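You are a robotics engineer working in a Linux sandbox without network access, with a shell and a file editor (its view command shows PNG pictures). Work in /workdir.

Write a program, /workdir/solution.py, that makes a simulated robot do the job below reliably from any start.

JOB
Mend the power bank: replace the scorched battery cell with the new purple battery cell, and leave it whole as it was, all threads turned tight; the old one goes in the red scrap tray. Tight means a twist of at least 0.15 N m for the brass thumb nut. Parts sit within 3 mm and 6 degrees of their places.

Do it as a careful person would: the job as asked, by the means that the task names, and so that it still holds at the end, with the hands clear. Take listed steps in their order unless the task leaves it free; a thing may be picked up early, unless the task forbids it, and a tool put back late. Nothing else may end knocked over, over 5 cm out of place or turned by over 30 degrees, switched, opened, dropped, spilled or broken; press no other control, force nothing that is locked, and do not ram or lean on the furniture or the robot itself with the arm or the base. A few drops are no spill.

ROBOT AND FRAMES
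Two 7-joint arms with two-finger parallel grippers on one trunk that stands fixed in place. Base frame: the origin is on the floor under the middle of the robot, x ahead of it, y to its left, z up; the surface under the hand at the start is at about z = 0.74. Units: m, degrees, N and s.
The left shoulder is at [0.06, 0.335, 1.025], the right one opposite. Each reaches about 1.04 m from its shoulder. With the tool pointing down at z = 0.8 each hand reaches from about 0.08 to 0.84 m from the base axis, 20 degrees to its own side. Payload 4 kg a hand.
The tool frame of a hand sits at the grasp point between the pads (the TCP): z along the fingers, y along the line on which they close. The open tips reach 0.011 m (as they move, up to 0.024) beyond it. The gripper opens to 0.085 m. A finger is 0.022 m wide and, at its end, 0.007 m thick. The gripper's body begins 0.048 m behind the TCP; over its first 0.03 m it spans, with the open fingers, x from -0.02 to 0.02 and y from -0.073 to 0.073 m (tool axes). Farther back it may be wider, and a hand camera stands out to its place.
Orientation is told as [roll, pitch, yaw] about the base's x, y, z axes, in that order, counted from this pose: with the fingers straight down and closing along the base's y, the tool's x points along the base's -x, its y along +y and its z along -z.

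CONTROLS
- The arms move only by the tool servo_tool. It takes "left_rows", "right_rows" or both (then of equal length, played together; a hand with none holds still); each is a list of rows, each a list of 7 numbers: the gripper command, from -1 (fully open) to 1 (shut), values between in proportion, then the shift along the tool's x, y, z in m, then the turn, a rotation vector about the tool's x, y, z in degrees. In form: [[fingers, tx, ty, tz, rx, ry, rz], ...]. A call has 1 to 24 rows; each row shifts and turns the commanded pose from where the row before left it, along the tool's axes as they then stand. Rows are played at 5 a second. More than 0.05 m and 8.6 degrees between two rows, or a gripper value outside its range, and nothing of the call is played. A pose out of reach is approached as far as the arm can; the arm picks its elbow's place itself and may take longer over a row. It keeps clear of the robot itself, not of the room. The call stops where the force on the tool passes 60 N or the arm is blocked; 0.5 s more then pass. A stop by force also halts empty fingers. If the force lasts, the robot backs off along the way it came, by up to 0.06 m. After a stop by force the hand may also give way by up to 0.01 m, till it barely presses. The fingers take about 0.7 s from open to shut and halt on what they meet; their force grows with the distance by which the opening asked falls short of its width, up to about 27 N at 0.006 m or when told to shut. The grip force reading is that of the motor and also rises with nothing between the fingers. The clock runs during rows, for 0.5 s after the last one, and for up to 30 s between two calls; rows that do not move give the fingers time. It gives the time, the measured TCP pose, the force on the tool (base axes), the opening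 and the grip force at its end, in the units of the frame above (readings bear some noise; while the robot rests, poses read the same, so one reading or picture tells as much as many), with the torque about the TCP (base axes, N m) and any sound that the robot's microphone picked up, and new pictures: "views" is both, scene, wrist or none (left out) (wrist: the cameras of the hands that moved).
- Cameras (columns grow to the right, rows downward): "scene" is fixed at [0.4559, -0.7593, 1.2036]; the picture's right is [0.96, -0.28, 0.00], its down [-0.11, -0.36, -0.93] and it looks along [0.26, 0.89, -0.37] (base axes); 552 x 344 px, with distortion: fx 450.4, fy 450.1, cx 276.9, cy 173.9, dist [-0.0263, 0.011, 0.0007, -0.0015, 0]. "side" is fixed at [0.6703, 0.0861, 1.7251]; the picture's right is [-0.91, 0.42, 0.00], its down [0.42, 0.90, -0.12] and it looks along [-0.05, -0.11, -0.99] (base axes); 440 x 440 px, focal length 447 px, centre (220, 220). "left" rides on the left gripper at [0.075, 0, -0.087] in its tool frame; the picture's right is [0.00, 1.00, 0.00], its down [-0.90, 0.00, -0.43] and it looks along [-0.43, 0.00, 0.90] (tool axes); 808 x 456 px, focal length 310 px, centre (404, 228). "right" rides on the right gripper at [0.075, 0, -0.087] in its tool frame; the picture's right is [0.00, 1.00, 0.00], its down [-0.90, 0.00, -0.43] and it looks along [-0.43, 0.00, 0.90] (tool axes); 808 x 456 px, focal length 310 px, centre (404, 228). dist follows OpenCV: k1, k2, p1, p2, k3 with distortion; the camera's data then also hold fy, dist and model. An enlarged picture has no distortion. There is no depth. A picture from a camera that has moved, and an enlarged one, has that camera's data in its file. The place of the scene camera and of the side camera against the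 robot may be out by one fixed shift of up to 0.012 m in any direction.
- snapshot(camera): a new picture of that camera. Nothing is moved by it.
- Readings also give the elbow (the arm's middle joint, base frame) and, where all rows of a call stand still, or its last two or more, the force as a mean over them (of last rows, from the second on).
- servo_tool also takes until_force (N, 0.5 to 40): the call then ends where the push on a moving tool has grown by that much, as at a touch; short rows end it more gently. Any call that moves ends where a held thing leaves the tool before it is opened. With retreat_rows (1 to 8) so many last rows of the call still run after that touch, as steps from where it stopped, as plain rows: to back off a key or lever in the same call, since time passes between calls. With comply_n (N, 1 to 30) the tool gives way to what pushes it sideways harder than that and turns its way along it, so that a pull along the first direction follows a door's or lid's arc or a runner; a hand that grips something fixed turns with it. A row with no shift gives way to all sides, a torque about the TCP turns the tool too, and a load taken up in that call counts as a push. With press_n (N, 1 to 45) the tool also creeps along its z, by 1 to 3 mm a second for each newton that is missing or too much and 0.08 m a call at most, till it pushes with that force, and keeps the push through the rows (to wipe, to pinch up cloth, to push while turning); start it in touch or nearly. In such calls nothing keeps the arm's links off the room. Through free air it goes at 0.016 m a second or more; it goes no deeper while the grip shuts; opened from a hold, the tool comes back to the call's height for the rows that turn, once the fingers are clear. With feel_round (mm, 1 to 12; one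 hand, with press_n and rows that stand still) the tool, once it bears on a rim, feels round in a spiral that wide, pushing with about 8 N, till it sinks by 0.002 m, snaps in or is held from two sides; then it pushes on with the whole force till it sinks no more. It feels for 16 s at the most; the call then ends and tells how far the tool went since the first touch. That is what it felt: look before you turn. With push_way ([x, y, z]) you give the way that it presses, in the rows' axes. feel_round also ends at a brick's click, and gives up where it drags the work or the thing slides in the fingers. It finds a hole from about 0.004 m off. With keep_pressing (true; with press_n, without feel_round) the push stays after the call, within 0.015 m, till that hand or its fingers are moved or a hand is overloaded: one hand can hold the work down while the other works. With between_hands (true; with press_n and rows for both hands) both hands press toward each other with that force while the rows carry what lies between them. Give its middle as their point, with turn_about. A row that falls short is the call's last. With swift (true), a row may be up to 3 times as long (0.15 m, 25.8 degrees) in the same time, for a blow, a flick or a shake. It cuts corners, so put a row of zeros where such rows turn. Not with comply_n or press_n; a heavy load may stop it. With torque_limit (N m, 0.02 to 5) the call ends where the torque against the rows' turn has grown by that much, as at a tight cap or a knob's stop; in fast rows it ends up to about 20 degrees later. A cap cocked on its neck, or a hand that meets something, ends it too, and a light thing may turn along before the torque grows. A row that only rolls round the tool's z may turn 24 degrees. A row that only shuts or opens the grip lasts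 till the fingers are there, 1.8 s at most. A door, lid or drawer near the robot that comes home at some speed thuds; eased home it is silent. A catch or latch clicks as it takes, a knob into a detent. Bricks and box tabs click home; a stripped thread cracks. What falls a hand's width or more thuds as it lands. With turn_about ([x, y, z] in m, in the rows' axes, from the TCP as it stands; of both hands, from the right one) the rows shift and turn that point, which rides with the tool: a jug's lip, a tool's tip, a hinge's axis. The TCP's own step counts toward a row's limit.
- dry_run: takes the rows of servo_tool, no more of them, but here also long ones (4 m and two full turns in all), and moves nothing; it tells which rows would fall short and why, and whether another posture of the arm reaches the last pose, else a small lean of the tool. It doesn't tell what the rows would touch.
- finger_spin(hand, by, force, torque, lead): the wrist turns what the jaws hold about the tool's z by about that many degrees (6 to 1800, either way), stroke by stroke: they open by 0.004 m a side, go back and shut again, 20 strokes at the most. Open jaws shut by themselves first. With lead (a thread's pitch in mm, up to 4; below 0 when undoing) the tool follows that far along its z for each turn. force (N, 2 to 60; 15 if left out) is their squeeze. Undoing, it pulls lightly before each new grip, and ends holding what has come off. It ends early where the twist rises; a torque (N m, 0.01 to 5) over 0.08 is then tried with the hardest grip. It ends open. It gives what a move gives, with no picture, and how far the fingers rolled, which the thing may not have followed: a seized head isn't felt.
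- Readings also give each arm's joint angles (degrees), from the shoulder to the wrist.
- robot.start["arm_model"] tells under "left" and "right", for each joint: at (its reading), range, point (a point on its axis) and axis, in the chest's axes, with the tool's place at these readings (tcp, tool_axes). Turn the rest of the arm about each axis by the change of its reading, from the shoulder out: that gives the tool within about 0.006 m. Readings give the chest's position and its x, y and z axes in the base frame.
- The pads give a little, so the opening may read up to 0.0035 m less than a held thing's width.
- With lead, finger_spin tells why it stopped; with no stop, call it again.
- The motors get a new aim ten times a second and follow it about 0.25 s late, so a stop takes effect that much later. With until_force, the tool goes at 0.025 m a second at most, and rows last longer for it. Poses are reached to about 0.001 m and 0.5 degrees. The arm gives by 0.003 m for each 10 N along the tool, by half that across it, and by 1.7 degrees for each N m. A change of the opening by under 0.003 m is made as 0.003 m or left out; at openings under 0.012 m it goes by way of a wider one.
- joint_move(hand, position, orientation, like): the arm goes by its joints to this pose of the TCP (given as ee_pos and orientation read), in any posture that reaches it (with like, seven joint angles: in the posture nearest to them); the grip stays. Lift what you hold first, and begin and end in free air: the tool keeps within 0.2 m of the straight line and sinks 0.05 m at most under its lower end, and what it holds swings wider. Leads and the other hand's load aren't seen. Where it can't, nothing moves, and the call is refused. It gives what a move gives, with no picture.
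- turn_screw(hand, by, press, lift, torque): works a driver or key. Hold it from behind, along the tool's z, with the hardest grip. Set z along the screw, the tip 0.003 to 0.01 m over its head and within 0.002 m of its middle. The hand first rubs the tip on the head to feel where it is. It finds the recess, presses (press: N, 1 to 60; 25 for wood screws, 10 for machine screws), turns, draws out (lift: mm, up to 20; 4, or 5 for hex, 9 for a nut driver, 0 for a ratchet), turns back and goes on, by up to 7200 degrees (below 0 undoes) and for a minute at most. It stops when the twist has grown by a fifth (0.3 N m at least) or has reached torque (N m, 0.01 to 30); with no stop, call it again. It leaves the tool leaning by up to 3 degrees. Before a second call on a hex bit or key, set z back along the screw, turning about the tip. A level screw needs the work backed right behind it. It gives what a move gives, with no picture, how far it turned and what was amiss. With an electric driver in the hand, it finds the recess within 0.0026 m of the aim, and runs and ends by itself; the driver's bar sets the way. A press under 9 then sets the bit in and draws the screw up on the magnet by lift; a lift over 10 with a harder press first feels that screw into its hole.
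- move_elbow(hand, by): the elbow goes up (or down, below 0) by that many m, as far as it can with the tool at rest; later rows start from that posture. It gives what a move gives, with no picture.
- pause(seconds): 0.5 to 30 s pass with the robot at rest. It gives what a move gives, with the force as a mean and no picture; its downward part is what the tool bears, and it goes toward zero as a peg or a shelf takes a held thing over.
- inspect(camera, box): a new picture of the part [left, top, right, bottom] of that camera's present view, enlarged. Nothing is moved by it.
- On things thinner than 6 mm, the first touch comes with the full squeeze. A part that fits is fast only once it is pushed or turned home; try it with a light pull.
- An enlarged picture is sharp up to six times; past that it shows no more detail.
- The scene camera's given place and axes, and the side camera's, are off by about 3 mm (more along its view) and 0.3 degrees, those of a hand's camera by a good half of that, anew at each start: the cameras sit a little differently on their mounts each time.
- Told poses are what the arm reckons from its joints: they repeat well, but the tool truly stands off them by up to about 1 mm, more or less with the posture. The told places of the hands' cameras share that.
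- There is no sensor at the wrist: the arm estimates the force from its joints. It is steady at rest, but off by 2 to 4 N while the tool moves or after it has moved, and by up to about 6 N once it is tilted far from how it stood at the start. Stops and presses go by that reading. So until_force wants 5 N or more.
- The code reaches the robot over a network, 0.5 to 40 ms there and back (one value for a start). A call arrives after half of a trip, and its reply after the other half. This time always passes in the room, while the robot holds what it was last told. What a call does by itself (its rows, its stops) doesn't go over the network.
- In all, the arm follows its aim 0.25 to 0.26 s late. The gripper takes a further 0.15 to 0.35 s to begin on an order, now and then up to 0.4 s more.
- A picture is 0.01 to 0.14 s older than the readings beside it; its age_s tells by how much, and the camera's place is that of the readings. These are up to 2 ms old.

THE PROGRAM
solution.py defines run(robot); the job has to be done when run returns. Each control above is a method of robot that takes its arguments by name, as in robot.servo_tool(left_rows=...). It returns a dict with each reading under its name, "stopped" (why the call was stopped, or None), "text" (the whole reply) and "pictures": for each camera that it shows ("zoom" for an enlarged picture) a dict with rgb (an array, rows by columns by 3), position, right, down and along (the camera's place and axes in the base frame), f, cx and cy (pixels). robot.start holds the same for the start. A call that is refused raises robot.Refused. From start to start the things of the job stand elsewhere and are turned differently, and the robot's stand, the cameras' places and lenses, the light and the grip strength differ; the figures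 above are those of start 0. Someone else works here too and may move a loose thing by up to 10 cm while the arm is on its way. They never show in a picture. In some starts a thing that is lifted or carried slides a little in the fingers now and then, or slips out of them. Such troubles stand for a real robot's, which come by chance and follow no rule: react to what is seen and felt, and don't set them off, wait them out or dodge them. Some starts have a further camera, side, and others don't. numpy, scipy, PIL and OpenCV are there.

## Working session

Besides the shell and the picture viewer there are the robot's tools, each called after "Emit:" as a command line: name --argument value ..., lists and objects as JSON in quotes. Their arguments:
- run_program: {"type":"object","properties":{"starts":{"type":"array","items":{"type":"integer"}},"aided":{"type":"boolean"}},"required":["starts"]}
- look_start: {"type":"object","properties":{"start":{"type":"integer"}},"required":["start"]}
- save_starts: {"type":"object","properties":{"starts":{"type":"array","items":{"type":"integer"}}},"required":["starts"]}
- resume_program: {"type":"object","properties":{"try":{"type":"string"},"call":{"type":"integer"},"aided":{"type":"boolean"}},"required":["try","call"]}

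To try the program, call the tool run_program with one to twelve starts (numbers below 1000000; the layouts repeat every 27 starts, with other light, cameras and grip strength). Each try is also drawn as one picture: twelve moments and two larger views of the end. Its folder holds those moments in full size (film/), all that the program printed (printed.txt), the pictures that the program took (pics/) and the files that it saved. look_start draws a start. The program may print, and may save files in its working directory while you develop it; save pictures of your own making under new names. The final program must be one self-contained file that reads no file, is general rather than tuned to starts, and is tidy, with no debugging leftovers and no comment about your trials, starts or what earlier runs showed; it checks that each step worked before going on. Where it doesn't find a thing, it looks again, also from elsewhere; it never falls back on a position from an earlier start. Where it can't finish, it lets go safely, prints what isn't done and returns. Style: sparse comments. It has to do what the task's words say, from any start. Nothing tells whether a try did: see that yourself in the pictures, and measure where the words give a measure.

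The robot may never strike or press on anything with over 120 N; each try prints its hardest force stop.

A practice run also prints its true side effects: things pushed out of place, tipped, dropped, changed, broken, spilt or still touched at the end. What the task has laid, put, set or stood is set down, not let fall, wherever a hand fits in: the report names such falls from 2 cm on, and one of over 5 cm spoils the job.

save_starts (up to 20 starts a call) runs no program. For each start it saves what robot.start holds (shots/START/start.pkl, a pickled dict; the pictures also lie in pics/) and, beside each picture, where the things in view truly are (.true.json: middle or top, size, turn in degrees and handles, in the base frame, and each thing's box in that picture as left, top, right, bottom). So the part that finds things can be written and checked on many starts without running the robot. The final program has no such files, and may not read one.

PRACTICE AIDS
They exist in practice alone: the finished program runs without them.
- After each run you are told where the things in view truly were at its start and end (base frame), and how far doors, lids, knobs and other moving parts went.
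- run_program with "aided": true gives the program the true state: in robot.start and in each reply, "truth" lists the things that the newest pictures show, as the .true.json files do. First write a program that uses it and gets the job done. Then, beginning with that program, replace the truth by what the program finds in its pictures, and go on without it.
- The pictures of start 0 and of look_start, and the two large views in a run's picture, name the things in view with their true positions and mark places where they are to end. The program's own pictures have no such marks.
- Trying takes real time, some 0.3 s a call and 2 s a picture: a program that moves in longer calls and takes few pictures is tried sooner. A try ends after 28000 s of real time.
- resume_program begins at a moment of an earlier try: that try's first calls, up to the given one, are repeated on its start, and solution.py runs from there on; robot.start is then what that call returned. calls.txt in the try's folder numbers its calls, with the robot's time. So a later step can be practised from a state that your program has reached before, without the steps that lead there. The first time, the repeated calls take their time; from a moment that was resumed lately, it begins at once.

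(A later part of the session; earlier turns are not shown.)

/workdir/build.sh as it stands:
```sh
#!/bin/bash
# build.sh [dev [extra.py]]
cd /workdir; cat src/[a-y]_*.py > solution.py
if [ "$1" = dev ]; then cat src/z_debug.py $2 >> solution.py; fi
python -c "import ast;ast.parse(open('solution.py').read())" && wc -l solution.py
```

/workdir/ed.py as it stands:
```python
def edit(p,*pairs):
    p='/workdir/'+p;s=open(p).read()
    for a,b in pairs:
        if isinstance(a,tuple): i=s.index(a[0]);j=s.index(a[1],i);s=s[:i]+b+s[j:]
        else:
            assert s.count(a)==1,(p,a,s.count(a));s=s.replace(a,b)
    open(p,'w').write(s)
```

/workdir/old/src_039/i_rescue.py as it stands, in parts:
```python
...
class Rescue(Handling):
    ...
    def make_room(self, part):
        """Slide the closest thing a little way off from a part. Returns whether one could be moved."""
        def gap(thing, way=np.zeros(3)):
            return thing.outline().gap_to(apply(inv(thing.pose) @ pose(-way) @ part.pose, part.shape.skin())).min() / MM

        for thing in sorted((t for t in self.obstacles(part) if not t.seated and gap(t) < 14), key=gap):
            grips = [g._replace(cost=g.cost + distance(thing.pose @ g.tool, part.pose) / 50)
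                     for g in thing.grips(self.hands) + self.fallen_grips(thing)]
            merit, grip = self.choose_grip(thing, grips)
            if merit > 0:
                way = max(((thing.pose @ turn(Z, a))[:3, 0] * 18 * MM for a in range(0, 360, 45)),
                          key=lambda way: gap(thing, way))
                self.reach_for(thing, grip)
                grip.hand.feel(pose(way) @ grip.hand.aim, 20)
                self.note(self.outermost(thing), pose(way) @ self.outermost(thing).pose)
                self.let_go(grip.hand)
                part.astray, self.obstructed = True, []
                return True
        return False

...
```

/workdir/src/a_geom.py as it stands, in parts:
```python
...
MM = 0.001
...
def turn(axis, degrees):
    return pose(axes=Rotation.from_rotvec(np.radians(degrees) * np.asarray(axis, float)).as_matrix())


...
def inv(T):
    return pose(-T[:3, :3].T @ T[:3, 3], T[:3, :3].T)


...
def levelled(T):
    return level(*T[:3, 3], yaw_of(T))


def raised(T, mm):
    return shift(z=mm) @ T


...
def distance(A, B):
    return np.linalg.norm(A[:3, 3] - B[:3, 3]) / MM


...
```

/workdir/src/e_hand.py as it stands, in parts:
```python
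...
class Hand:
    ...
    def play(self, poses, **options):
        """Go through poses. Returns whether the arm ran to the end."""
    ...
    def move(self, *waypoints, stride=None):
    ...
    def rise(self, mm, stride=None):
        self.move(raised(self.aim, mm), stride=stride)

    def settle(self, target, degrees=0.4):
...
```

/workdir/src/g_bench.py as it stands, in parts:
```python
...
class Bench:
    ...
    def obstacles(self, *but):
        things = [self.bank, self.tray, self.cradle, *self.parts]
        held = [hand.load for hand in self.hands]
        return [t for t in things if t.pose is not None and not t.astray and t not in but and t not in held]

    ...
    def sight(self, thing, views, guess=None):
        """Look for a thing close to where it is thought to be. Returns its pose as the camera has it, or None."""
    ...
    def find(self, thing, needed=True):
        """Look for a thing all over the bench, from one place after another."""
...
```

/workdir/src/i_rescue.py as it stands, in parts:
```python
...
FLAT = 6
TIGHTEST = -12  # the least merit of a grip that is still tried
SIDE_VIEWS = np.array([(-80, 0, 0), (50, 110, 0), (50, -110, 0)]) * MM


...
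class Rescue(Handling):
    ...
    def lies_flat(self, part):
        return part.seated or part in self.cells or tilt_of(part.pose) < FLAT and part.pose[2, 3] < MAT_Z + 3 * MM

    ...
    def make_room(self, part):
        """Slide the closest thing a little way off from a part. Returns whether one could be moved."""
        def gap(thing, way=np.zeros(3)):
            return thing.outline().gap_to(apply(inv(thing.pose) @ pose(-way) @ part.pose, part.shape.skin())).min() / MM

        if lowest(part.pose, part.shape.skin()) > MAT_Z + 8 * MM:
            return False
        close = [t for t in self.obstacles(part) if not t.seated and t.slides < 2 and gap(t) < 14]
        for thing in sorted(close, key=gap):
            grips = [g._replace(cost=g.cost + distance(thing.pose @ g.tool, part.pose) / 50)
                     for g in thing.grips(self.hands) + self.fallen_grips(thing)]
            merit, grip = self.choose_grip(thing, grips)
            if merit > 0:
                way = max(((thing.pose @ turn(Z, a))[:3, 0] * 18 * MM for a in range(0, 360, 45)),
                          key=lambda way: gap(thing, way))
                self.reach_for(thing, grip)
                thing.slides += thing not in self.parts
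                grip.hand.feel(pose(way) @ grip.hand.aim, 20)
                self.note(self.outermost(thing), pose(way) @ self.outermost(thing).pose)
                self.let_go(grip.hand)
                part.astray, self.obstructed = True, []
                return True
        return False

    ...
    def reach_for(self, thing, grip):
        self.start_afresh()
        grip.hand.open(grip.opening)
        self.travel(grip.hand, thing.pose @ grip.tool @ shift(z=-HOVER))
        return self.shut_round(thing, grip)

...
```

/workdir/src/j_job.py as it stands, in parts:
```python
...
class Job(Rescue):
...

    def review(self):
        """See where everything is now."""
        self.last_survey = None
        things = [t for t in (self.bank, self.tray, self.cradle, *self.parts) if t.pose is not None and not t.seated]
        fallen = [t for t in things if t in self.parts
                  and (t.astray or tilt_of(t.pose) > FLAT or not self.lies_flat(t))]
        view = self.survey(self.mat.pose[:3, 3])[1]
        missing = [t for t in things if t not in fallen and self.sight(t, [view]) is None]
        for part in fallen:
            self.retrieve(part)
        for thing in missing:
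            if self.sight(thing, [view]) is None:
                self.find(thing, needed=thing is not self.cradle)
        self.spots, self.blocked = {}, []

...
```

```bash
cd /workdir && cat src/f_things.py src/g_bench.py
```

```text
# ---------------------------------------------------------------- things and ways to grip them

Grip = collections.namedtuple("Grip", "cost hand tool width opening")  # tool: the TCP in the part's frame


class Thing:
    sure = 0.5  # the score from which a fit counts

    def __init__(self, name, shape, symmetry=180, handles=()):
        self.name, self.shape, self.symmetry, self.handles = name, shape, symmetry, handles
        self.pose = self.seat = None
        self.seated = self.astray = False
        self.slides = 0
        self.rest_z = -shape.bounds()[0][2] / MM
        self.span = 2 * np.linalg.norm(shape.bounds()[1][:2]) / MM

    def outline(self):
        return block(*(np.array(self.shape.bounds()).T / MM))

    def tidy(self, T, up=Z):
        return T

    def grips(self, hands):
        """Grips for sliding the thing along. A handle is the fingertips' place, their yaw and the width there."""
        return [Grip(0, hand, turn(Z, end) @ tips_on(shift(*place), yaw + way, 0, width), width, width + 14)
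                for hand in hands for place, yaw, width in self.handles for end in (0, 180) for way in (0, 180)]

    def holds(self):
        return ()


class Part(Thing):
    """A thing that comes off the bank.

    seat: its pose in the bank's frame; travel: how far above that it first meets the bank;
    pinch_z: the height of the point between the pads; room: how far the fingers may go below that point;
    lies: the attitudes in which it is looked for after a fall; core: half width, bottom and top of its body.
    """

    yaws, leans, along = (90, 270), (0, -5, 5, -10, 10), 0
    lies = [turn(Y, roll) for roll in range(0, 360, 45)]

    def __init__(self, name, shape, seat, travel, width, pinch_z, room, symmetry=360):
        super().__init__(name, shape, symmetry)
        self.seat, self.travel, self.width, self.pinch_z, self.room = seat, travel, width, pinch_z, room
        self.opening, self.seated, self.misses = width + 11, True, 0

    def tool(self, yaw, lean=0, roll=0, along=None, width=None, opening=None):
        """The TCP in the part's frame, leant about the line of closing and rolled about the part's y."""
        a, r = np.radians([abs(lean), abs(roll)])
        aside = 5.5 * min(1, abs(lean) / 40)
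        room = (self.room - ((opening or self.opening) / 2 + 7) * np.sin(r)) / np.cos(r)
        depth = min(5.5, (room - (11 - aside) * np.sin(a)) / np.cos(a))
        return (shift(y=self.along if along is None else along, z=self.pinch_z) @ turn(Y, roll) @ turn(Z, yaw) @ DOWN
                @ turn(Y, lean) @ shift(x=np.sign(lean) * aside, z=depth - tip_reach(width or self.width)))

    def grips(self, hands):
        return [Grip(0.3 * abs(lean) + 0.5 * (yaw == 90), hand, self.tool(yaw, lean), self.width, self.opening)
                for hand in hands for yaw in self.yaws for lean in self.leans]

    def awkward_grips(self, hands):
        return self.grips(hands)

    def holds(self):
        """Ways to pinch the part however it lies: a frame (z outward, y along the closing) and the width there."""
        half, low, high = self.core
        for along, quarter in itertools.product(self.alongs, range(4)):
            width, depth = np.roll((2 * half, high - low), quarter)
            inset = min(depth / 2, 2 + depth / 8)
            frame = shift(y=along, z=(low + high) / 2) @ turn(Y, 90 * quarter) @ shift(z=depth / 2 - inset)
            yield from ((frame @ turn(Z, yaw), width) for yaw in (90, 270))

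    def is_home(self, T):
        """Whether a pose in the bank's frame is the seat, as closely as the camera can tell."""
        corners = self.shape.corners()
        return np.linalg.norm(apply(T, corners) - apply(self.seat, corners), axis=1).max() / MM < 2.9 + self.span / 110


class Cover(Part):
    along, alongs, core, whole = 12, (30, -30, 70, -70), (20, 0, 35), whole_cover()


class Retainer(Part):
    alongs, core, whole, lies = (18, -18, 55, -55, 88, -88), (12, 0, 6), whole_retainer(), Part.lies[:4]

    def tidy(self, T, up=Z):
        """Both faces are alike, so the upper one counts as the top."""
        return T if T[:3, 2] @ up >= 0 else T @ shift(z=6) @ DOWN


class Board(Part):
    yaws, leans, alongs, core, whole = (0, 180), (0, -4, 4), (34, -34), (15, 0, 1.6), whole_board()

    def holds(self):
        yield from super().holds()
        yield from ((shift(z=self.pinch_z) @ turn(Z, yaw), self.width) for yaw in range(0, 360, 90))


class Nut(Part):
    yaws, whole, untouched, binds = range(0, 360, 30), whole_nut(), True, False

    def grips(self, hands):
        grips = [Grip(0, hand, self.tool(yaw), self.width, self.opening) for hand in hands for yaw in self.yaws]
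        return [g._replace(cost=abs(attitude(self.pose @ g.tool)[0] - 180) / 60) for g in grips]

    def holds(self):
        for yaw, tilt, aside in itertools.product(self.yaws, range(0, 360, 9), (0, -4, 4)):
            yield shift(z=self.pinch_z) @ turn(Z, yaw) @ turn(Y, tilt) @ shift(x=aside), self.width
        for yaw, side in itertools.product(self.yaws, (-90, 90)):
            yield shift(z=NUT_HEIGHT / 2) @ turn(Z, yaw) @ turn(X, side), NUT_HEIGHT

    def is_home(self, T):
        return distance(T, self.seat) < THREAD_LENGTH + 2 and tilt_of(T) < 8


class Cell(Part):
    LENGTH, holds = 64, Thing.holds
    lies = [turn(Z, yaw) @ turn(X, pitch) for yaw in (0, 180) for pitch in (0, -25, 25)]

    def __init__(self, name, colour):
        super().__init__(name, cell_shape(colour), None, 19, 18.4, 0, 7.6)
        self.seated, self.rest_z, self.opening, self.whole = False, CELL_RADIUS, 28, self.shape

    def grips(self, hands, leans=(0, -6, 6, -12, 12, -18, 18, -24, 24)):
        return [Grip(0.1 * abs(lean), hand, self.tool(yaw, lean), self.width, self.opening)
                for hand in hands for yaw in self.yaws for lean in leans]

    def awkward_grips(self, hands):
        """Grips for a cell that lies far off or close to something."""
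        grips = []
        for hand, yaw, lean in itertools.product(hands, (0, 90, 180, 270), range(-24, 55, 6)):
            if yaw in self.yaws:
                grips += [Grip(0.1 * abs(lean) + 0.2 * abs(roll) + 0.2 * abs(along) + 0.6 * (28 - opening), hand,
                               self.tool(yaw, lean, roll, along, opening=opening), self.width, opening)
                          for roll in (0, -7, 7, -13, 13) for along in (0, -12, 12) for opening in (28, 24)]
            else:
                grips += [Grip(2 + 0.1 * abs(lean) + 0.6 * (76 - opening), hand,
                               self.tool(yaw, lean, width=self.LENGTH), self.LENGTH, opening) for opening in (76, 72)]
        return grips

    def tidy(self, T, up=Z):
        """The same pose, rolled about the cell's axis so that its z points up."""
        up = T[:3, :3].T @ up
        return T @ turn(Y, np.degrees(np.arctan2(up[0], up[2])))


# ---------------------------------------------------------------- the bench: what is where, and how to get about

LYING, LOOSE = spread((8, 8, 2.5), (0.3, 0.3, 8)), spread((8, 8, 4), (4, 4, 8))
CLOSED, PITCHED = spread((8, 8, 0.4), (0.3, 0.3, 8)), spread((8, 8, 4), (4, 0.5, 8))
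MAP_HALF = 540
LEDGE_X, LEDGE_COST = -155, 38  # the strip of table in front of the mat, for when the mat is full
READY_POSTURE = [0, 30, 0, 80, 0, 70, 0]
SURVEY = [(0, 0), (130, -130), (0, -230), (0, 230), (130, 130), (-110, 0), (250, -60), (130, -330), (130, 330)]


class Bench:
    def __init__(self, robot):
        self.robot = robot
        self.hands = self.left, self.right = Hand(robot, "left"), Hand(robot, "right")
        self.left.other, self.right.other = self.right, self.left
        self.mat, self.cradle = Thing("mat", mat_shape()), Thing("cradle", cradle_shape())
        self.mat.rest_z, self.mat.symmetry = 0, 30
        self.tray = Thing("tray", tray_shape(), handles=[((37.5, 0, 15), 90, 1), ((0, 57.5, 15), 0, 1)])
        self.bank = Thing("bank", base_shape(SLOTS), handles=[((0, STUD_Y, 21), 90, 38)])
        self.cover = Cover("cover", cover_shape(), shift(z=PLATE_Z), 33, 40, 20, 5.5)
        self.board = Board("board", board_shape(), shift(z=DIVIDER_Z + 6), 5, 26, 4, 2.9)
        self.retainer = Retainer("retainer", retainer_shape(), shift(z=DIVIDER_Z), 11, 24, 3, 3.1, 180)
        self.nuts = [Nut("nut", nut_shape(), shift(y=k * STUD_Y, z=NUT_Z), 5.5, 24.4, 8.5, 5.5, 30) for k in (-1, 1)]
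        self.cells = self.old_cell, self.new_cell = Cell("scorched cell", "brown"), Cell("new cell", "purple")
        self.parts = [self.cover, self.retainer, self.board, *self.nuts, *self.cells]
        self.tray.sure = self.old_cell.sure = 0.35
        self.filled, self.spots, self.blocked, self.obstructed, self.last_survey = SLOTS, {}, [], [], None

    # ------------------------------------------------------------ room

    def obstacles(self, *but):
        things = [self.bank, self.tray, self.cradle, *self.parts]
        held = [hand.load for hand in self.hands]
        return [t for t in things if t.pose is not None and not t.astray and t not in but and t not in held]

    def room(self, points, *but):
        """How close (mm) points come to the things on the bench."""
        return min(t.shape.gap_to(apply(inv(t.pose), points)).min() for t in self.obstacles(*but)) / MM

    def room_behind(self, points, part):
        """The same for the leaflet, which leans back behind the mat and may stand right behind a part."""
        q = apply(inv(self.mat.pose), points)
        foot = max(0.165, apply(inv(self.mat.pose) @ part.pose, part.shape.skin())[:, 0].max() + 4 * MM)
        return (foot + 0.35 * q[:, 2] - q[:, 0]).min() / MM

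    def travel(self, hand, target):
        """Take a hand to a pose, as low as it can pass over everything."""
        if not hand.other.bracing and not hand.other.load:
            self.retire(hand.other)
        self.cross(hand, target)

    def passing_height(self, hand, start, end):
        points = hand_points(round(hand.gap))
        if hand.load:
            points = np.vstack([points, apply(hand.held, hand.load.shape.skin())])
        n = 3 + int(distance(start, end) / 8 + abs(attitude(start)[0] - attitude(end)[0]) / 4)
        poses = np.array(hand.way(start, end, np.linspace(0, 1, n)))
        poses[:, 2, 3] = 0
        swept = np.vstack([apply(T, points) for T in poses])
        height = MAT_Z + 29 * MM - swept[:, 2].min()
        margin = 3 + 0.025 * hand.load.span if hand.load else 8
        for thing in self.obstacles():
            flat = apply(inv(levelled(thing.pose)), swept)[:, :2]
            for low, high in thing.shape.solids:
                over = ((flat > low[:2] - 7 * MM) & (flat < high[:2] + 7 * MM)).all(1)
                if over.any():
                    top = apply(thing.pose, list(itertools.product(*zip(low, high))))[:, 2].max()
                    height = max(height, top + margin * MM - swept[over, 2].min())
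        return height

    def cross(self, hand, target):
        height = max(self.passing_height(hand, hand.aim, target), min(hand.aim[2, 3], 0.85) if hand.load else 0)
        hand.move(at_least(hand.aim, height))
        hand.move(at_least(target, height), target)

    def rest_pose(self, hand):
        return tool_pose((0.44, 0.4 * hand.side, 0.98), 180)

    def retire(self, hand):
        if distance(hand.aim, self.rest_pose(hand)) > 20:
            self.cross(hand, self.rest_pose(hand))

    def straighten(self, hand):
        """Bring an arm to its rest pose by its joints, which undoes any drift of its posture."""
        hand.call("joint_move", hand=hand.name, position=self.rest_pose(hand)[:3, 3].tolist(),
                  orientation=[0, 0, 180], like=READY_POSTURE)

    # ------------------------------------------------------------ finding things

    def outermost(self, thing):
        """The closed bank is known by its cover."""
        return self.cover if thing is self.bank and self.cover.seated else thing

    def looks(self, thing):
        shape = thing.shape
        for part in (self.retainer, self.board):
            if thing is self.bank and part.seated:
                shape = shape.carrying(part.shape, part.seat[:3, 3])
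        return shape

    def in_the_way(self, thing, T):
        """What may hide a thing that stands at a pose."""
        things = self.obstacles(thing) + [hand.load for hand in self.hands if hand.load not in (None, thing)]
        if thing is not self.outermost(self.bank):
            return [(t.shape, t.pose) for t in things]
        bank, on_it = (T, self.cells) if thing is self.bank else (T @ inv(thing.seat), self.nuts)
        return ([(t.shape, t.pose) for t in things if t is not self.bank and not t.seated]
                + [(p.shape, bank @ p.seat) for p in on_it if p.seated])

    def place_bank(self, T):
        self.bank.pose = T
        for part in self.parts:
            if part.seated:
                part.pose = T @ part.seat

    def on_bank(self, T):
        return self.bank.pose is not None and (np.abs((inv(self.bank.pose) @ T)[:2, 3]) < (0.022, 0.136)).all()

    def rested(self, thing, T):
        """A seen pose, set exactly on what bears the thing where that is plain."""
        on_mat = self.mat.pose is None or (np.abs((inv(self.mat.pose) @ T)[:2, 3]) < (0.127, 0.262)).all()
        z = thing.pose[2, 3] if thing.seated else (MAT_Z if on_mat else TABLE_Z) + thing.rest_z * MM
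        plain = abs(T[2, 3] - z) < 3 * MM and tilt_of(T) < 3 and (thing.seated or not self.on_bank(T))
        return level(*T[:2, 3], z, yaw_of(T)) if plain or thing in (self.mat, self.bank) else T

    def note(self, thing, T):
        if thing is self.outermost(self.bank):
            self.place_bank(self.rested(self.bank, T if thing is self.bank else T @ inv(thing.seat)))
        else:
            thing.pose = self.rested(thing, thing.tidy(T))
        thing.astray = False

    def sight(self, thing, views, guess=None):
        """Look for a thing close to where it is thought to be. Returns its pose as the camera has it, or None."""
        shown = self.outermost(thing)
        guess = shown.pose if guess is None else guess
        loose = isinstance(shown, Cell) or shown.astray or tilt_of(guess) > 2
        slack = LOOSE if loose else CLOSED if shown is self.cover and shown.seated else LYING
        T, score = fit(self.looks(shown), guess, views, 9, 15 if shown.span < 80 else 4, slack,
                       others=self.in_the_way(shown, guess))
        unmoved = shown.span > 150 and not shown.astray and distance(T, guess) < 4
        if score < shown.sure - 0.11 * unmoved:
            return None
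        self.note(shown, T)
        return T if shown is thing else T @ inv(shown.seat)

    def expect(self, thing, views):
        T = self.sight(thing, views)
        if T is None:
            raise Setback(f"the {thing.name} is not where it was")
        return T

    def nearest_hand(self, point):
        free = (h for h in self.hands if not h.load and not h.bracing)
        return min(free, key=lambda h: np.linalg.norm(point - h.shoulder))

    def outlook(self, hand, point, height):
        """A tool pose that has the camera over a point, or as nearly so as the arm can reach."""
        outward = unit(np.cross(point - hand.shoulder, Z))
        for lean in np.radians(np.arange(12, 60, 4)):
            T = tool_pose((0, 0, 0), 180, lean * outward)
            T[:3, 3] = np.r_[point[:2], MAT_Z] - apply(T @ hand.mount, (0, -0.2 * height, height))
            if hand.stretch(T) < ARM_LENGTH - 0.02:
                break
        return T

    def survey(self, point, height=0.33):
        """A picture from high above a point, with the hand that took it."""
        hand = self.nearest_hand(point)
        T = self.outlook(hand, point, height)
        if self.last_survey is None or self.last_survey[0] is not hand.aim or distance(hand.aim, T) > 60:
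            self.travel(hand, T)
            hand.open(WIDE_OPEN)
            self.last_survey = hand.aim, hand.look()
        return hand, self.last_survey[1]

    def look_alikes(self, thing):
        """Points where something else could be taken for a thing."""
        if thing in self.nuts:
            return [nut.pose[:3, 3] for nut in self.nuts if nut is not thing]
        spots = itertools.product(self.filled if thing is self.new_cell else (), (-20, 0, 20))
        return [apply(self.bank.pose, np.array((0, slot + y, CELL_Z)) * MM) for slot, y in spots]

    def find(self, thing, needed=True):
        """Look for a thing all over the bench, from one place after another."""
        thing, self.spots = self.outermost(thing), {}
        middle = level(0.65, 0, MAT_Z) if self.mat.pose is None else self.mat.pose
        points = [apply(middle, np.r_[p, 0] * MM) for p in SURVEY[:None if needed else 3]]
        if thing.pose is not None:
            points.insert(0, thing.pose[:3, 3])
        heights = [thing.seat[2, 3] / MM if thing.seated else thing.rest_z]
        if thing.astray and thing.seat is not None:
            heights += [thing.seat[2, 3] / MM + k * thing.travel for k in (0, 0.5, 1)]
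        taken, yaw = self.look_alikes(thing), 0 if thing.pose is None else yaw_of(thing.pose)
        for point in points:
            view = self.survey(point)[1]
            for z in heights:
                guess = level(*point[:2], MAT_Z + z * MM, yaw)
                T = fit(self.looks(thing), guess, [view], 270, thing.symmetry / 2, LYING, taken=taken)[0]
                if (view.colour_match(thing.shape, T) or 0) > 0.55 and self.confirm(thing, T):
                    return
        if needed:
            raise Failed(f"the {thing.name} is nowhere to be seen")

    def confirm(self, thing, T):
        """Take a closer look at what may be the thing."""
        hand, view = self.survey(T[:3, 3])
        T = fit(self.looks(thing), T, [view], 20, 5, LYING)[0]
        if self.sight(thing, [hand.look(T[:3, 3], thing.span + 30) if thing.span < 150 else view], T) is None:
            return False
        if thing.seat is not None and not thing.seated:
            thing.seated = thing.is_home(inv(self.bank.pose) @ thing.pose)
            self.place_bank(self.bank.pose)
        return True

    # ------------------------------------------------------------ places on the mat

    def room_map(self, shapes):
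        """Signed distances from the shapes' footprints, on a mm grid round the mat's middle."""
        free = np.ones((2 * MAP_HALF, 2 * MAP_HALF), np.uint8)
        for shape, T in shapes:
            corners = apply(inv(self.mat.pose) @ T, shape.corners())[:, 1::-1] / MM + MAP_HALF
            cv2.fillConvexPoly(free, cv2.convexHull(corners.astype(np.int32)), 0)
        return cv2.distanceTransform(free, cv2.DIST_L2, 3) - cv2.distanceTransform(1 - free, cv2.DIST_L2, 3)

    def places(self, part, grips, finger_map, part_map, lie=None):
        """Rows of merit, x, y and yaw for places on the mat where a part can be handled with these grips."""
        grid = np.array([(x, y) for x in range(-114, 115, 4) for y in range(-248, 249, 8)])
        low, high = np.array(part.shape.bounds()) / MM
        overhang = np.r_[-4, np.clip(high[1] - 60, -4, 25), 0]
        footing = np.array(list(itertools.product(*zip(low + overhang, high - overhang)))) * MM
        area = np.array([(x, y, 0) for x in np.linspace(low[0], high[0], 3)
                         for y in np.linspace(low[1], high[1], 3 + int(high[1] / 8))]) * MM
        now, rows = inv(self.mat.pose) @ part.pose, []
        for yaw in range(0, 360, 45):
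            T = turn(Z, yaw) @ (shift(z=part.rest_z) if lie is None else lie)
            spots = grid[(np.abs(grid) + np.abs(apply(T, footing))[:, :2].max(0) / MM < (125, 260)).all(1)]
            if part.span > 100 and yaw % 180 == 0 and lie is None:
                spots = np.vstack([spots, [(LEDGE_X, y) for y in np.unique(spots[:, 1])]])
            for grip in grips:
                offsets = spots @ self.mat.pose[:3, :2].T * MM
                spots = spots[grip.hand.can_work_at(self.mat.pose @ T @ grip.tool, offsets)]
            fingers = np.vstack([apply(T @ grip.tool, hand_points(grip.opening)) for grip in grips])
            fingers = fingers[fingers[:, 2] <= max(42 * MM, fingers[:, 2].min())]
            merit = -0.025 * np.linalg.norm(spots - now[:2, 3] / MM, axis=1) - 0.015 * abs(wrap(yaw - yaw_of(now)))
            merit -= LEDGE_COST * (spots[:, 0] == LEDGE_X)
            for points, room in ((fingers, finger_map), (apply(T, area), part_map)):
                cells = np.unique(np.round(points[:, :2] / MM).astype(int), axis=0) + spots[:, None] + MAP_HALF
                gap = room[cells[..., 0], cells[..., 1]].min(1)
                merit += np.minimum(gap, 13) - 4 * np.maximum(4 - gap, 0)
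            rows.append(np.c_[merit, spots, np.full(len(spots), yaw)])
        return np.vstack(rows)

    def place_at(self, part, row, lie=None):
        _, x, y, yaw = row
        floor = self.mat.pose @ shift(x, y, (TABLE_Z - MAT_Z) / MM * (x == LEDGE_X)) @ turn(Z, yaw)
        return floor @ (shift(z=part.rest_z) if lie is None else lie)

    def finger_zone(self, grip, T):
        """The room that the open fingers take at a part."""
        tip, half = tip_reach(grip.width), grip.opening / 2 + 13
        return block(both(14), both(half), (tip - 60, tip)), T @ grip.tool

    def surroundings(self, *but):
        things = [(t.outline(), t.pose) for t in self.obstacles(*but)] + self.blocked
        zones = [(block(both(36), both(140), (0, 50)), self.bank.pose)] + [zone for _, zone in self.spots.values()]
        if self.new_cell in self.obstacles(*but):
            zones.append((block(both(30), both(40), both(20)), self.new_cell.pose))
        return things, zones

    def arrange(self, parts, things, zones, breadth=9):
        """Places for several parts at once: their total merit, and each one's pose and finger zone."""
        if not parts:
            return 0, {}
        part, choices, maps = parts[0], {}, (self.room_map(things), self.room_map(things + zones))
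        for hand, yaw in itertools.product(self.hands, (180,) if part in self.nuts else (90, 180, 270)):
            grips = [g for g in part.grips([hand]) if hand.can_work_at(part.pose @ g.tool)
                     and abs(attitude(part.pose @ g.tool)[0] - yaw) < 45
                     and (part not in self.nuts or hand is self.worker_for(part))]
            for grip in sorted(grips, key=lambda g: g.cost)[:1]:
                rows = self.places(part, [grip], *maps)
                for row in rows[np.argsort(rows[:, 0])[-400:]] - (grip.cost, 0, 0, 0):
                    region = row[1] // 60, row[2] // 80, row[3] % 180
                    choices[region] = max(choices.get(region, (row, grip)), (row, grip), key=lambda c: c[0][0])
        best = -np.inf, {}
        for row, grip in sorted(choices.values(), key=lambda c: -c[0][0])[:breadth]:
            T = self.place_at(part, row)
            zone = self.finger_zone(grip, T)
            total, rest = self.arrange(parts[1:], things + [(part.outline(), T)], zones + [zone], max(1, breadth // 3))
            if row[0] + total > best[0]:
                best = row[0] + total, {part: (T, zone), **rest}
        return best

    def worker_for(self, nut):
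        return self.left if nut.seat[1, 3] > 0 else self.right
```

```bash
cd /workdir && cat src/h_handling.py; cat src/a_geom.py; diff -r old/src_040 src | head -200
```

```text
# ---------------------------------------------------------------- handling parts

HOVER = 50
NUDGES = ((0, 0), (0, -0.8), (0, 0.8), (0, 0), (0.9, 0), (-0.9, 0), (0, 0), (0, 1.4), (0, -1.4))


class Handling(Bench):
    def merit(self, hand, tool, opening, part):
        """How well a hand fits in at a part: at most 8, below 0 where it does not."""
        if not hand.can_work_at(tool):
            return -np.inf
        points = np.vstack([apply(tool @ shift(z=-back), hand_points(opening - closed))
                            for back, closed in ((0, 8), (0, 0), (10, 0), (25, 0), (HOVER, 0))])
        bank = [self.bank, *(p for p in self.parts if p.seated)] if part.seated else []
        gap = min(self.room(points, part, *bank), self.room_behind(points, part))
        strain = 40 * max(hand.stretch(tool) - 0.66, 0) + hand.stretch(tool)
        return min(gap, 8) - 3 * max(2 - gap, 0) - strain - 5 * sum(alike(tool, T) for T in self.obstructed)

    def choose_grip(self, part, grips):
        """The best grip with its merit; the merit is below 0 if none of them is free."""
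        best, choice = (-np.inf, None), (-np.inf, None)
        for grip in sorted(grips, key=lambda g: g.cost):
            if 8 - grip.cost < best[0]:
                break
            merit = self.merit(grip.hand, part.pose @ grip.tool, grip.opening, part)
            if merit - grip.cost > best[0]:
                best, choice = (merit - grip.cost, grip), (merit, grip)
        return choice

    def two_views(self, hand, thing, T):
        """A whole picture, and an enlarged one of a thing's place."""
        middle = T[:3, 3] + hand.pose[:3, 0] * 0.025 * (thing.span > 150)
        return [hand.look(), hand.look(middle, np.clip(1.5 * thing.span, 70, 130))]

    def close_views(self, hand, thing):
        if thing.span < 150:
            return [hand.look(thing.pose[:3, 3], thing.span + 45)]
        return [hand.look()] if thing is self.cover else self.two_views(hand, thing, thing.pose)

    def close_on(self, part, grips):
        """Look at a part from close by and shut the fingers on it. Returns the grip."""
        grip = self.choose_grip(part, grips)[1]
        if grip is None:
            raise Failed(f"the {part.name} is out of reach")
        hand = grip.hand
        hand.open(grip.opening)
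        self.travel(hand, part.pose @ grip.tool @ shift(z=-HOVER))
        thing = self.bank if part.seated and part not in self.nuts else part
        before = part.pose
        self.expect(thing, self.close_views(hand, self.outermost(thing)))
        if part in self.nuts:
            part.pose = part.pose @ turn(Z, yaw_of(inv(part.pose) @ before))
        tool = part.pose @ grip.tool
        hand.settle(tool @ shift(z=-25))
        if hand.feel(tool) and distance(hand.pose, tool) > 3.5:
            self.obstructed += [] if part.seated else [tool]
            raise Setback(f"something is in the fingers' way at the {part.name}")
        hand.shut()
        if abs(hand.gap - grip.width) > 3:
            raise Setback(f"the fingers missed the {part.name}")
        return grip

    def pick(self, part, grips):
        grip = self.close_on(part, grips)
        grip.hand.take(part, grip)
        grip.hand.held = part.tidy(grip.hand.held, -Z)
        return grip.hand

    def let_go(self, hand):
        if hand.opening == 0:
            hand.open(min(hand.grip.opening if hand.load else round(hand.gap) + 10, WIDE_OPEN))
        hand.bracing = False
        if hand.aim[2, 3] < MAT_Z + 0.09:
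            hand.rise(HOVER)

    def set_down(self, hand, T):
        """Put the held part down at a pose and see that it lies there."""
        part, tool = hand.load, T @ inv(hand.held)
        self.travel(hand, at_least(raised(tool, 12), self.passing_height(hand, tool, tool)))
        height = hand.lower(tool)
        if height > 8 or height < -4.5 and T[2, 3] < MAT_Z - 2 * MM:
            self.blocked += [(part.outline(), T), self.finger_zone(hand.grip, T)]
            raise Setback(f"the {part.name} cannot be put down there")
        self.let_go(hand)
        self.spots.pop(part, None)
        part.pose = pose(np.r_[part.pose[:2, 3], T[2, 3]], T[:3, :3])
        if self.sight(part, self.close_views(hand, part)) is None:
            part.astray = True
            raise Setback(f"the {part.name} does not lie where it was put")

    def plan_places(self):
        waiting = [p for p in (self.cover, self.retainer, self.board, *self.nuts) if p.seated]
        self.spots = {}
        self.spots = self.arrange(waiting, *self.surroundings())[1]

    def park(self, hand, later=()):
        """Put the held part on a free place of the mat, from where one of the later grips can take it."""
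        part = hand.load
        grip = hand.grip._replace(tool=inv(hand.held))
        planned = self.spots.pop(part, None)
        if planned and not later and hand.can_work_at(planned[0] @ grip.tool):
            return self.set_down(hand, planned[0])
        things, zones = self.surroundings()
        maps = self.room_map(things), self.room_map(things + zones)
        rows = np.vstack([self.places(part, [grip, other], *maps) - (other.cost, 0, 0, 0) for other in later or [grip]])
        if not len(rows):
            raise Failed(f"there is no room for the {part.name}")
        self.set_down(hand, self.place_at(part, rows[rows[:, 0].argmax()]))

    def grip_for(self, part, seat):
        """A grip with which a part can be put at a pose; one that lies awkwardly is first laid on the mat."""
        def fitting():
            return [g for g in part.grips(self.hands) if g.hand.can_work_at(seat() @ g.tool)]

        if self.choose_grip(part, fitting())[0] < 0:
            self.park(self.pick(part, part.awkward_grips(self.hands)), fitting())
        grip = self.choose_grip(part, fitting())[1]
        if grip is None:
            raise Setback(f"the {part.name} cannot be brought to its place from where it lies")
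        return grip

    def take_bearings(self, part, grip):
        """Measure the bank with the empty hand, from the very pose in which it will bring the part.

        Returns the part's place, and the camera's error there.
        """
        hand = grip.hand
        hand.open(grip.opening)
        self.travel(hand, raised(self.bank.pose @ part.seat @ grip.tool, part.travel + 9))
        views = self.two_views(hand, part, self.bank.pose @ part.seat)
        seen = self.expect(self.bank, views)
        play = self.stud_offset(part, seen, views[1]) if part in self.nuts else np.eye(4)
        return self.bank.pose @ play @ part.seat, self.bank.pose @ inv(seen)

    def stud_offset(self, nut, bank, view):
        """The cover has play on the studs, so the stud itself is looked for."""
        foot = bank @ shift(y=nut.seat[1, 3] / MM, z=NUT_Z)
        T, score = fit(stud_shape(), foot, [view], 2.5, 0, spread((1.5, 1.5, 0.01), 0.01))
        return pose((inv(foot) @ T)[:3, 3]) if score > 0.5 and distance(T, foot) < 2.5 else np.eye(4)

    def check_hold(self, hand, error):
        """Measure how the part sits in the fingers."""
        part, is_nut = hand.load, hand.load in self.nuts
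        closing = np.abs(hand.held[1, :3]) > 0.7
        askew = 0.3 if part is self.cover else 1.5
        slack = spread(np.where(closing, 1.5, 4), np.where(closing, 6, askew) + 10 * Z * is_nut)
        views = self.two_views(hand, part, part.pose)[::-1]
        fits = []
        for tilt in (0, -5, 5, -10, 10):
            guess = hand.pose @ turn(Y, tilt) @ hand.held
            T, score = fit(part.shape, guess, views, 7, 15 if is_nut else 3, slack)
            fits.append((T, score - 0.02 * max(0, distance(T, part.pose) - 2)))
            if fits[-1][1] > 0.72:
                break
        T, score = max(fits, key=lambda result: result[1])
        if score < part.sure:
            raise Setback(f"the {part.name} does not sit well in the fingers")
        hand.held = part.tidy(inv(hand.pose) @ error @ T, -Z)

    def bring_home(self, part, seat=None, resting=0):
        """Fetch a part and lower it till it rests that high (mm) over its seat.

        Returns the hand, and its pose for the seat.
        """
        grip = self.grip_for(part, seat or (lambda: self.bank.pose @ part.seat))
        place, error = self.take_bearings(part, grip)
        hand = self.pick(part, [grip])
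        self.travel(hand, raised(place @ inv(hand.held), part.travel + 9))
        self.check_hold(hand, error)
        for _ in range(3):
            tool = pose(place[:3, :2] @ NUDGES[part.misses % len(NUDGES)] * MM) @ place @ inv(hand.held)
            hand.move(at_least(tool, hand.aim[2, 3]))
            hand.settle(raised(tool, part.travel + 3), 0.2 if part is self.cover else 0.4)
            height = hand.lower(raised(tool, resting))
            if part is self.cover and height > part.travel - 4:
                height = hand.feel_in(tool)
            if -3 - resting < height < (3.2 if part in self.nuts else 2.4):
                return hand, tool
            part.misses += 1
            hand.move(raised(tool, part.travel + 9 + 0.05 * part.span), stride=8)
            self.check_hold(hand, error)
        raise Setback(f"the {part.name} does not go into its place")

    def leave_seated(self, hand):
        part = hand.load
        self.let_go(hand)
        part.seated = True
        self.place_bank(self.bank.pose)

    def looks_seated(self, part, hand):
        views = self.two_views(hand, part, part.pose)
        T, score = fit(part.shape, part.pose, views[::-1], 6, 4, PITCHED,
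                       others=[(self.bank.shape, self.bank.pose)] if part is self.new_cell else ())
        bank = self.sight(self.bank, views)
        return score >= part.sure and bank is not None and part.is_home(inv(bank) @ part.tidy(T))

    def check_seat(self, part, hand, felt_right=True):
        if not felt_right or not self.looks_seated(part, hand):
            part.seated, part.astray = False, True
            raise Setback(f"the {part.name} does not sit right")
"""Swap the scorched cell of the power bank for the new one and close the bank again.

Every thing is found in the hand cameras by fitting its edges. Shapes are given in mm in the
thing's own frame: x across, y along (the cells' plus ends point to -y), z up.
"""
import collections
import copy
import functools
import itertools

import cv2
import numpy as np
from scipy.spatial.transform import Rotation

MM = 0.001
MAT_Z, TABLE_Z = 0.745, 0.74
X, Y, Z = np.eye(3)


class Setback(Exception):
    """A step went wrong and may be tried again."""


class Failed(Exception):
    """The job cannot go on."""


# ---------------------------------------------------------------- poses

def pose(position=(0, 0, 0), axes=np.eye(3)):
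    T = np.eye(4)
    T[:3, :3], T[:3, 3] = axes, position
    return T


def turn(axis, degrees):
    return pose(axes=Rotation.from_rotvec(np.radians(degrees) * np.asarray(axis, float)).as_matrix())


def shift(x=0.0, y=0.0, z=0.0):
    """A shift given in mm."""
    return pose(np.array([x, y, z], float) * MM)


def twist(v):
    return pose(v[:3], Rotation.from_rotvec(v[3:]).as_matrix())


def untwist(T):
    return np.r_[T[:3, 3], Rotation.from_matrix(T[:3, :3]).as_rotvec()]


def inv(T):
    return pose(-T[:3, :3].T @ T[:3, 3], T[:3, :3].T)


def apply(T, points):
    return np.asarray(points) @ T[:3, :3].T + T[:3, 3]


def unit(v):
    return np.asarray(v, float) / max(np.linalg.norm(v), 1e-9)


def wrap(degrees):
    return (degrees + 180) % 360 - 180


def yaw_of(T):
    """Heading of a thing or a hand, from its y axis."""
    return np.degrees(np.arctan2(-T[0, 1], T[1, 1]))


def tilt_of(T):
    return np.degrees(np.arccos(np.clip(T[2, 2], -1, 1)))


def level(x, y, z, yaw=0.0):
    return pose((x, y, z)) @ turn(Z, yaw)


def levelled(T):
    return level(*T[:3, 3], yaw_of(T))


def raised(T, mm):
    return shift(z=mm) @ T


def at_least(T, height):
    return raised(T, max(0, height - T[2, 3]) / MM)


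def distance(A, B):
    return np.linalg.norm(A[:3, 3] - B[:3, 3]) / MM


def alike(A, B):
    return distance(A, B) < 6 and (np.abs(A[:3, :3].T @ B[:3, :3]).diagonal() > 0.96).all()


def height_over(A, B):
    return (A[2, 3] - B[2, 3]) / MM


def spread(mm, degrees):
    return np.r_[np.broadcast_to(mm, 3) * MM, np.radians(np.broadcast_to(degrees, 3))]


DOWN = turn(Y, 180)
diff -r old/src_040/e_hand.py src/e_hand.py
44a45
>         self.elbow = reply[self.name + "_elbow"]
108,109c109,117
<         if not self.play(poses):
<             raise Setback(f"the {self.name} arm was stopped: {self.stopped}")
---
>         for i, (_, stage) in enumerate(itertools.groupby(poses, self.sideways_stage)):
>             if i and self.side * (self.elbow[1] - self.shoulder[1]) > 0.08:
>                 self.call("move_elbow", hand=self.name, by=0.1)
>             if not self.play(list(stage)):
>                 raise Setback(f"the {self.name} arm was stopped: {self.stopped}")
> 
>     def sideways_stage(self, T):
>         """A hand that leans far sideways swings the elbow out toward the wall, so it does so in stages."""
>         return max(1, np.degrees(np.arcsin(-0.999 * self.side * T[1, 2])) // 15)
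133c141,144
<         return not self.play(self.way(self.aim, target, 1 - left / max(length, 1e-6)), until_force=force)
---
>         touched = not self.play(self.way(self.aim, target, 1 - left / max(length, 1e-6)), until_force=force)
>         if distance(self.pose, self.aim) > 3:
>             self.aim = self.pose
>         return touched
diff -r old/src_040/g_bench.py src/g_bench.py
7a8
> LEDGE_X, LEDGE_COST = -155, 38  # the strip of table in front of the mat, for when the mat is full
238a240,241
>             if part.span > 100 and yaw % 180 == 0 and lie is None:
>                 spots = np.vstack([spots, [(LEDGE_X, y) for y in np.unique(spots[:, 1])]])
244a248
>             merit -= LEDGE_COST * (spots[:, 0] == LEDGE_X)
252,253c256,259
<     def on_mat(self, part, row, lie=None):
<         return self.mat.pose @ shift(row[1], row[2]) @ turn(Z, row[3]) @ (shift(z=part.rest_z) if lie is None else lie)
---
>     def place_at(self, part, row, lie=None):
>         _, x, y, yaw = row
>         floor = self.mat.pose @ shift(x, y, (TABLE_Z - MAT_Z) / MM * (x == LEDGE_X)) @ turn(Z, yaw)
>         return floor @ (shift(z=part.rest_z) if lie is None else lie)
283c289
<             T = self.on_mat(part, row)
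---
>             T = self.place_at(part, row)
diff -r old/src_040/h_handling.py src/h_handling.py
82,84c82,85
<         if hand.lower(tool) > 8:
<             self.blocked.append((part.outline(), T))
<             raise Setback(f"something is in the way of the {part.name}")
---
>         height = hand.lower(tool)
>         if height > 8 or height < -4.5 and T[2, 3] < MAT_Z - 2 * MM:
>             self.blocked += [(part.outline(), T), self.finger_zone(hand.grip, T)]
>             raise Setback(f"the {part.name} cannot be put down there")
109c110
<         self.set_down(hand, self.on_mat(part, rows[rows[:, 0].argmax()]))
---
>         self.set_down(hand, self.place_at(part, rows[rows[:, 0].argmax()]))
diff -r old/src_040/i_rescue.py src/i_rescue.py
209c209
<         spots = [self.on_mat(part, row, lie) for row in rows[np.argsort(-rows[:, 0])[:3000]]]
---
>         spots = [self.place_at(part, row, lie) for row in rows[np.argsort(-rows[:, 0])[:3000]]]
diff -r old/src_040/z_debug.py src/z_debug.py
26c26
<                  "q7", reply[n + "_joint angles"][6], (reply["stopped"] or "")[:160].replace("the force on the tool changed by as much as was asked", "TOUCH").split("TOUCH")[0] + ("TOUCH" if "as much as was asked" in (reply["stopped"] or "") else ""),
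---
>                  "q7", reply[n + "_joint angles"][6], "ey", round(reply[n + "_elbow"][1], 2), (reply["stopped"] or "")[:160].replace("the force on the tool changed by as much as was asked", "TOUCH").split("TOUCH")[0] + ("TOUCH" if "as much as was asked" in (reply["stopped"] or "") else ""),
```

```bash
cd /workdir && python - <<'EOF'
from ed import edit
edit('src/e_hand.py',
("""        touched = not self.play(self.way(self.aim, target, 1 - left / max(length, 1e-6)), until_force=force)
        if distance(self.pose, self.aim) > 3:
            self.aim = self.pose
        return touched
""", """        return not self.play(self.way(self.aim, target, 1 - left / max(length, 1e-6)), until_force=force)
"""),
("""        self.move(raised(self.aim, mm), stride=stride)
""", """        target = raised(self.aim, mm)
        self.move(target, stride=stride)
        if mm > 0 and self.lags(target):
            self.aim = self.pose
            self.move(target, stride=stride)

    def lags(self, target):
        \"\"\"Whether the hand stays off a pose, even when given time.\"\"\"
        if distance(self.pose, target) > 3:
            self.play([target] * 5)
        return distance(self.pose, target) > 3
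"""))
edit('src/f_things.py', ("        self.slides = 0\n", "        self.slid = np.zeros(3)\n"))
edit('src/i_rescue.py',
("""        close = [t for t in self.obstacles(part) if not t.seated and t.slides < 2 and gap(t) < 14]
        for thing in sorted(close, key=gap):
""", """        for thing in sorted((t for t in self.obstacles(part) if not t.seated and gap(t) < 14), key=gap):
            ways = [(thing.pose @ turn(Z, a))[:3, 0] * 18 * MM for a in range(0, 360, 45)]
            way = max((w for w in ways if thing in self.parts or np.linalg.norm(thing.slid + w) < FARTHEST_SLIDE),
                      key=lambda w: gap(thing, w))
"""),
("""            if merit > 0:
                way = max(((thing.pose @ turn(Z, a))[:3, 0] * 18 * MM for a in range(0, 360, 45)),
                          key=lambda way: gap(thing, way))
                self.reach_for(thing, grip)
                thing.slides += thing not in self.parts
""", """            if merit > 0 and gap(thing, way) > gap(thing) + 3:
                self.reach_for(thing, grip)
                thing.slid = thing.slid + way
"""),
("TIGHTEST = -12  # the least merit of a grip that is still tried\n", "TIGHTEST = -12  # the least merit of a grip that is still tried\nFARTHEST_SLIDE = 37 * MM\n"))
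edit('src/j_job.py',
("""    def review(self):
""", """    def covered(self, thing):
        \"\"\"Whether the loose cover lies over a thing.\"\"\"
        cover = self.cover
        half = 0.02 if self.lies_flat(cover) else 0.035
        place = (inv(levelled(cover.pose)) @ thing.pose)[:2, 3]
        return thing is not cover and not cover.seated and (np.abs(place) < (half, 0.14)).all()

    def review(self):
"""),
("""            if self.sight(thing, [view]) is None:
                self.find(""", """            if not self.covered(thing) and self.sight(thing, [view]) is None:
                self.find("""))
EOF
grep -n "def settle" -A8 src/e_hand.py; grep -n "rise(" src/[a-j]_*.py; ls -d tries/* runs/* 2>/dev/null | tail -20
```

```text
132:    def settle(self, target, degrees=0.4):
133-        """Move to a pose and work off the steady part of what the readings say is left."""
134-        self.move(target)
135-        if distance(self.pose, target) > 3:
136-            self.play([target] * 5)
137-        for gain in (0.8, 0.5, 0.35):
138-            error = np.clip(untwist(inv(self.pose) @ target), -spread(8, 3), spread(8, 3))
139-            error[3:] *= np.degrees(np.abs(error[3:])) > (0.4, 0.4, degrees)
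140-            if np.linalg.norm(error[:2]) < 0.4 * MM and not error[3:].any():
src/e_hand.py:119:    def rise(self, mm, stride=None):
src/h_handling.py:76:            hand.rise(HOVER)
src/i_rescue.py:97:        hand.rise(30, stride=6)
src/i_rescue.py:221:        hand.rise(HOVER)
src/j_job.py:128:        hand.rise(20)
src/j_job.py:184:                hand.rise(part.travel + 2, stride=5)
src/j_job.py:224:        hand.rise(-9, stride=2)
src/j_job.py:240:            hand.rise(cell.travel + 3, stride=2.5)
src/j_job.py:292:        hand.rise(HOVER - 10)
runs/040_start152
runs/040_start153
runs/040_start154
runs/040_start155
runs/040_start156
runs/040_start157
runs/040_start158
runs/040_start159
runs/040_start160
runs/040_start161
runs/041_start22
runs/042_start159
runs/042_start328
runs/042_start337
runs/042_start339
runs/042_start359
runs/042_start361
runs/042_start367
runs/042_start370
runs/042_start376
```

```bash
cd /workdir && python - <<'EOF'
from ed import edit
edit('src/e_hand.py',
("        if mm > 0 and self.lags(target):\n", "        if mm > 0 and not self.wait_for(target):\n"),
("""    def lags(self, target):
        \"\"\"Whether the hand stays off a pose, even when given time.\"\"\"
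""", """    def wait_for(self, target):
        \"\"\"Give a hand that lags behind some time. Returns whether it is then at its target.\"\"\"
"""),
("        return distance(self.pose, target) > 3\n", "        return distance(self.pose, target) <= 3\n"),
("""        self.move(target)
        if distance(self.pose, target) > 3:
            self.play([target] * 5)
        for gain""", """        self.move(target)
        self.wait_for(target)
        for gain"""))
EOF
./build.sh && awk 'length>120' src/[a-j]_*.py; python -m pyflakes solution.py 2>/dev/null; time timeout 400 python fake.py 1 24 2>&1 | tail -20
```

```text
2160 solution.py
layout 1
   plan 1.4s 5 []
   no grip new cell
   grip new cell 7.0 left cost 3.6 yaw/lean 144 [-21.16  -29.125   0.   ] 28 0.1s
   grip new cell 7.0 left cost 3.6 yaw/lean 144 [-21.16  -29.125   0.   ] 28 0.1s
   grip new cell 6.4 right cost 2.4 yaw/lean 180 [ -0. -24.   0.] 28 0.0s
   grip new cell 6.4 right cost 2.4 yaw/lean 180 [ -0. -24.   0.] 28 0.0s
   grip new cell 6.4 right cost 2.4 yaw/lean 180 [ -0. -24.   0.] 28 0.0s
   time 884 pics 76 max stretch 0.729
layout 24
   plan 3.4s 5 []
   grip new cell 3.8 right cost 0.0 yaw/lean 161 [-0. -0.  0.] 28 0.0s
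   grip new cell 3.8 right cost 0.0 yaw/lean 161 [-0. -0.  0.] 28 0.0s
   grip new cell 3.8 right cost 0.0 yaw/lean 161 [-0. -0.  0.] 28 0.0s
   grip new cell 3.8 right cost 0.0 yaw/lean 161 [-0. -0.  0.] 28 0.0s
   time 866 pics 74 max stretch 0.730
real	0m25.219s
user	0m24.755s
sys	0m0.273s
```

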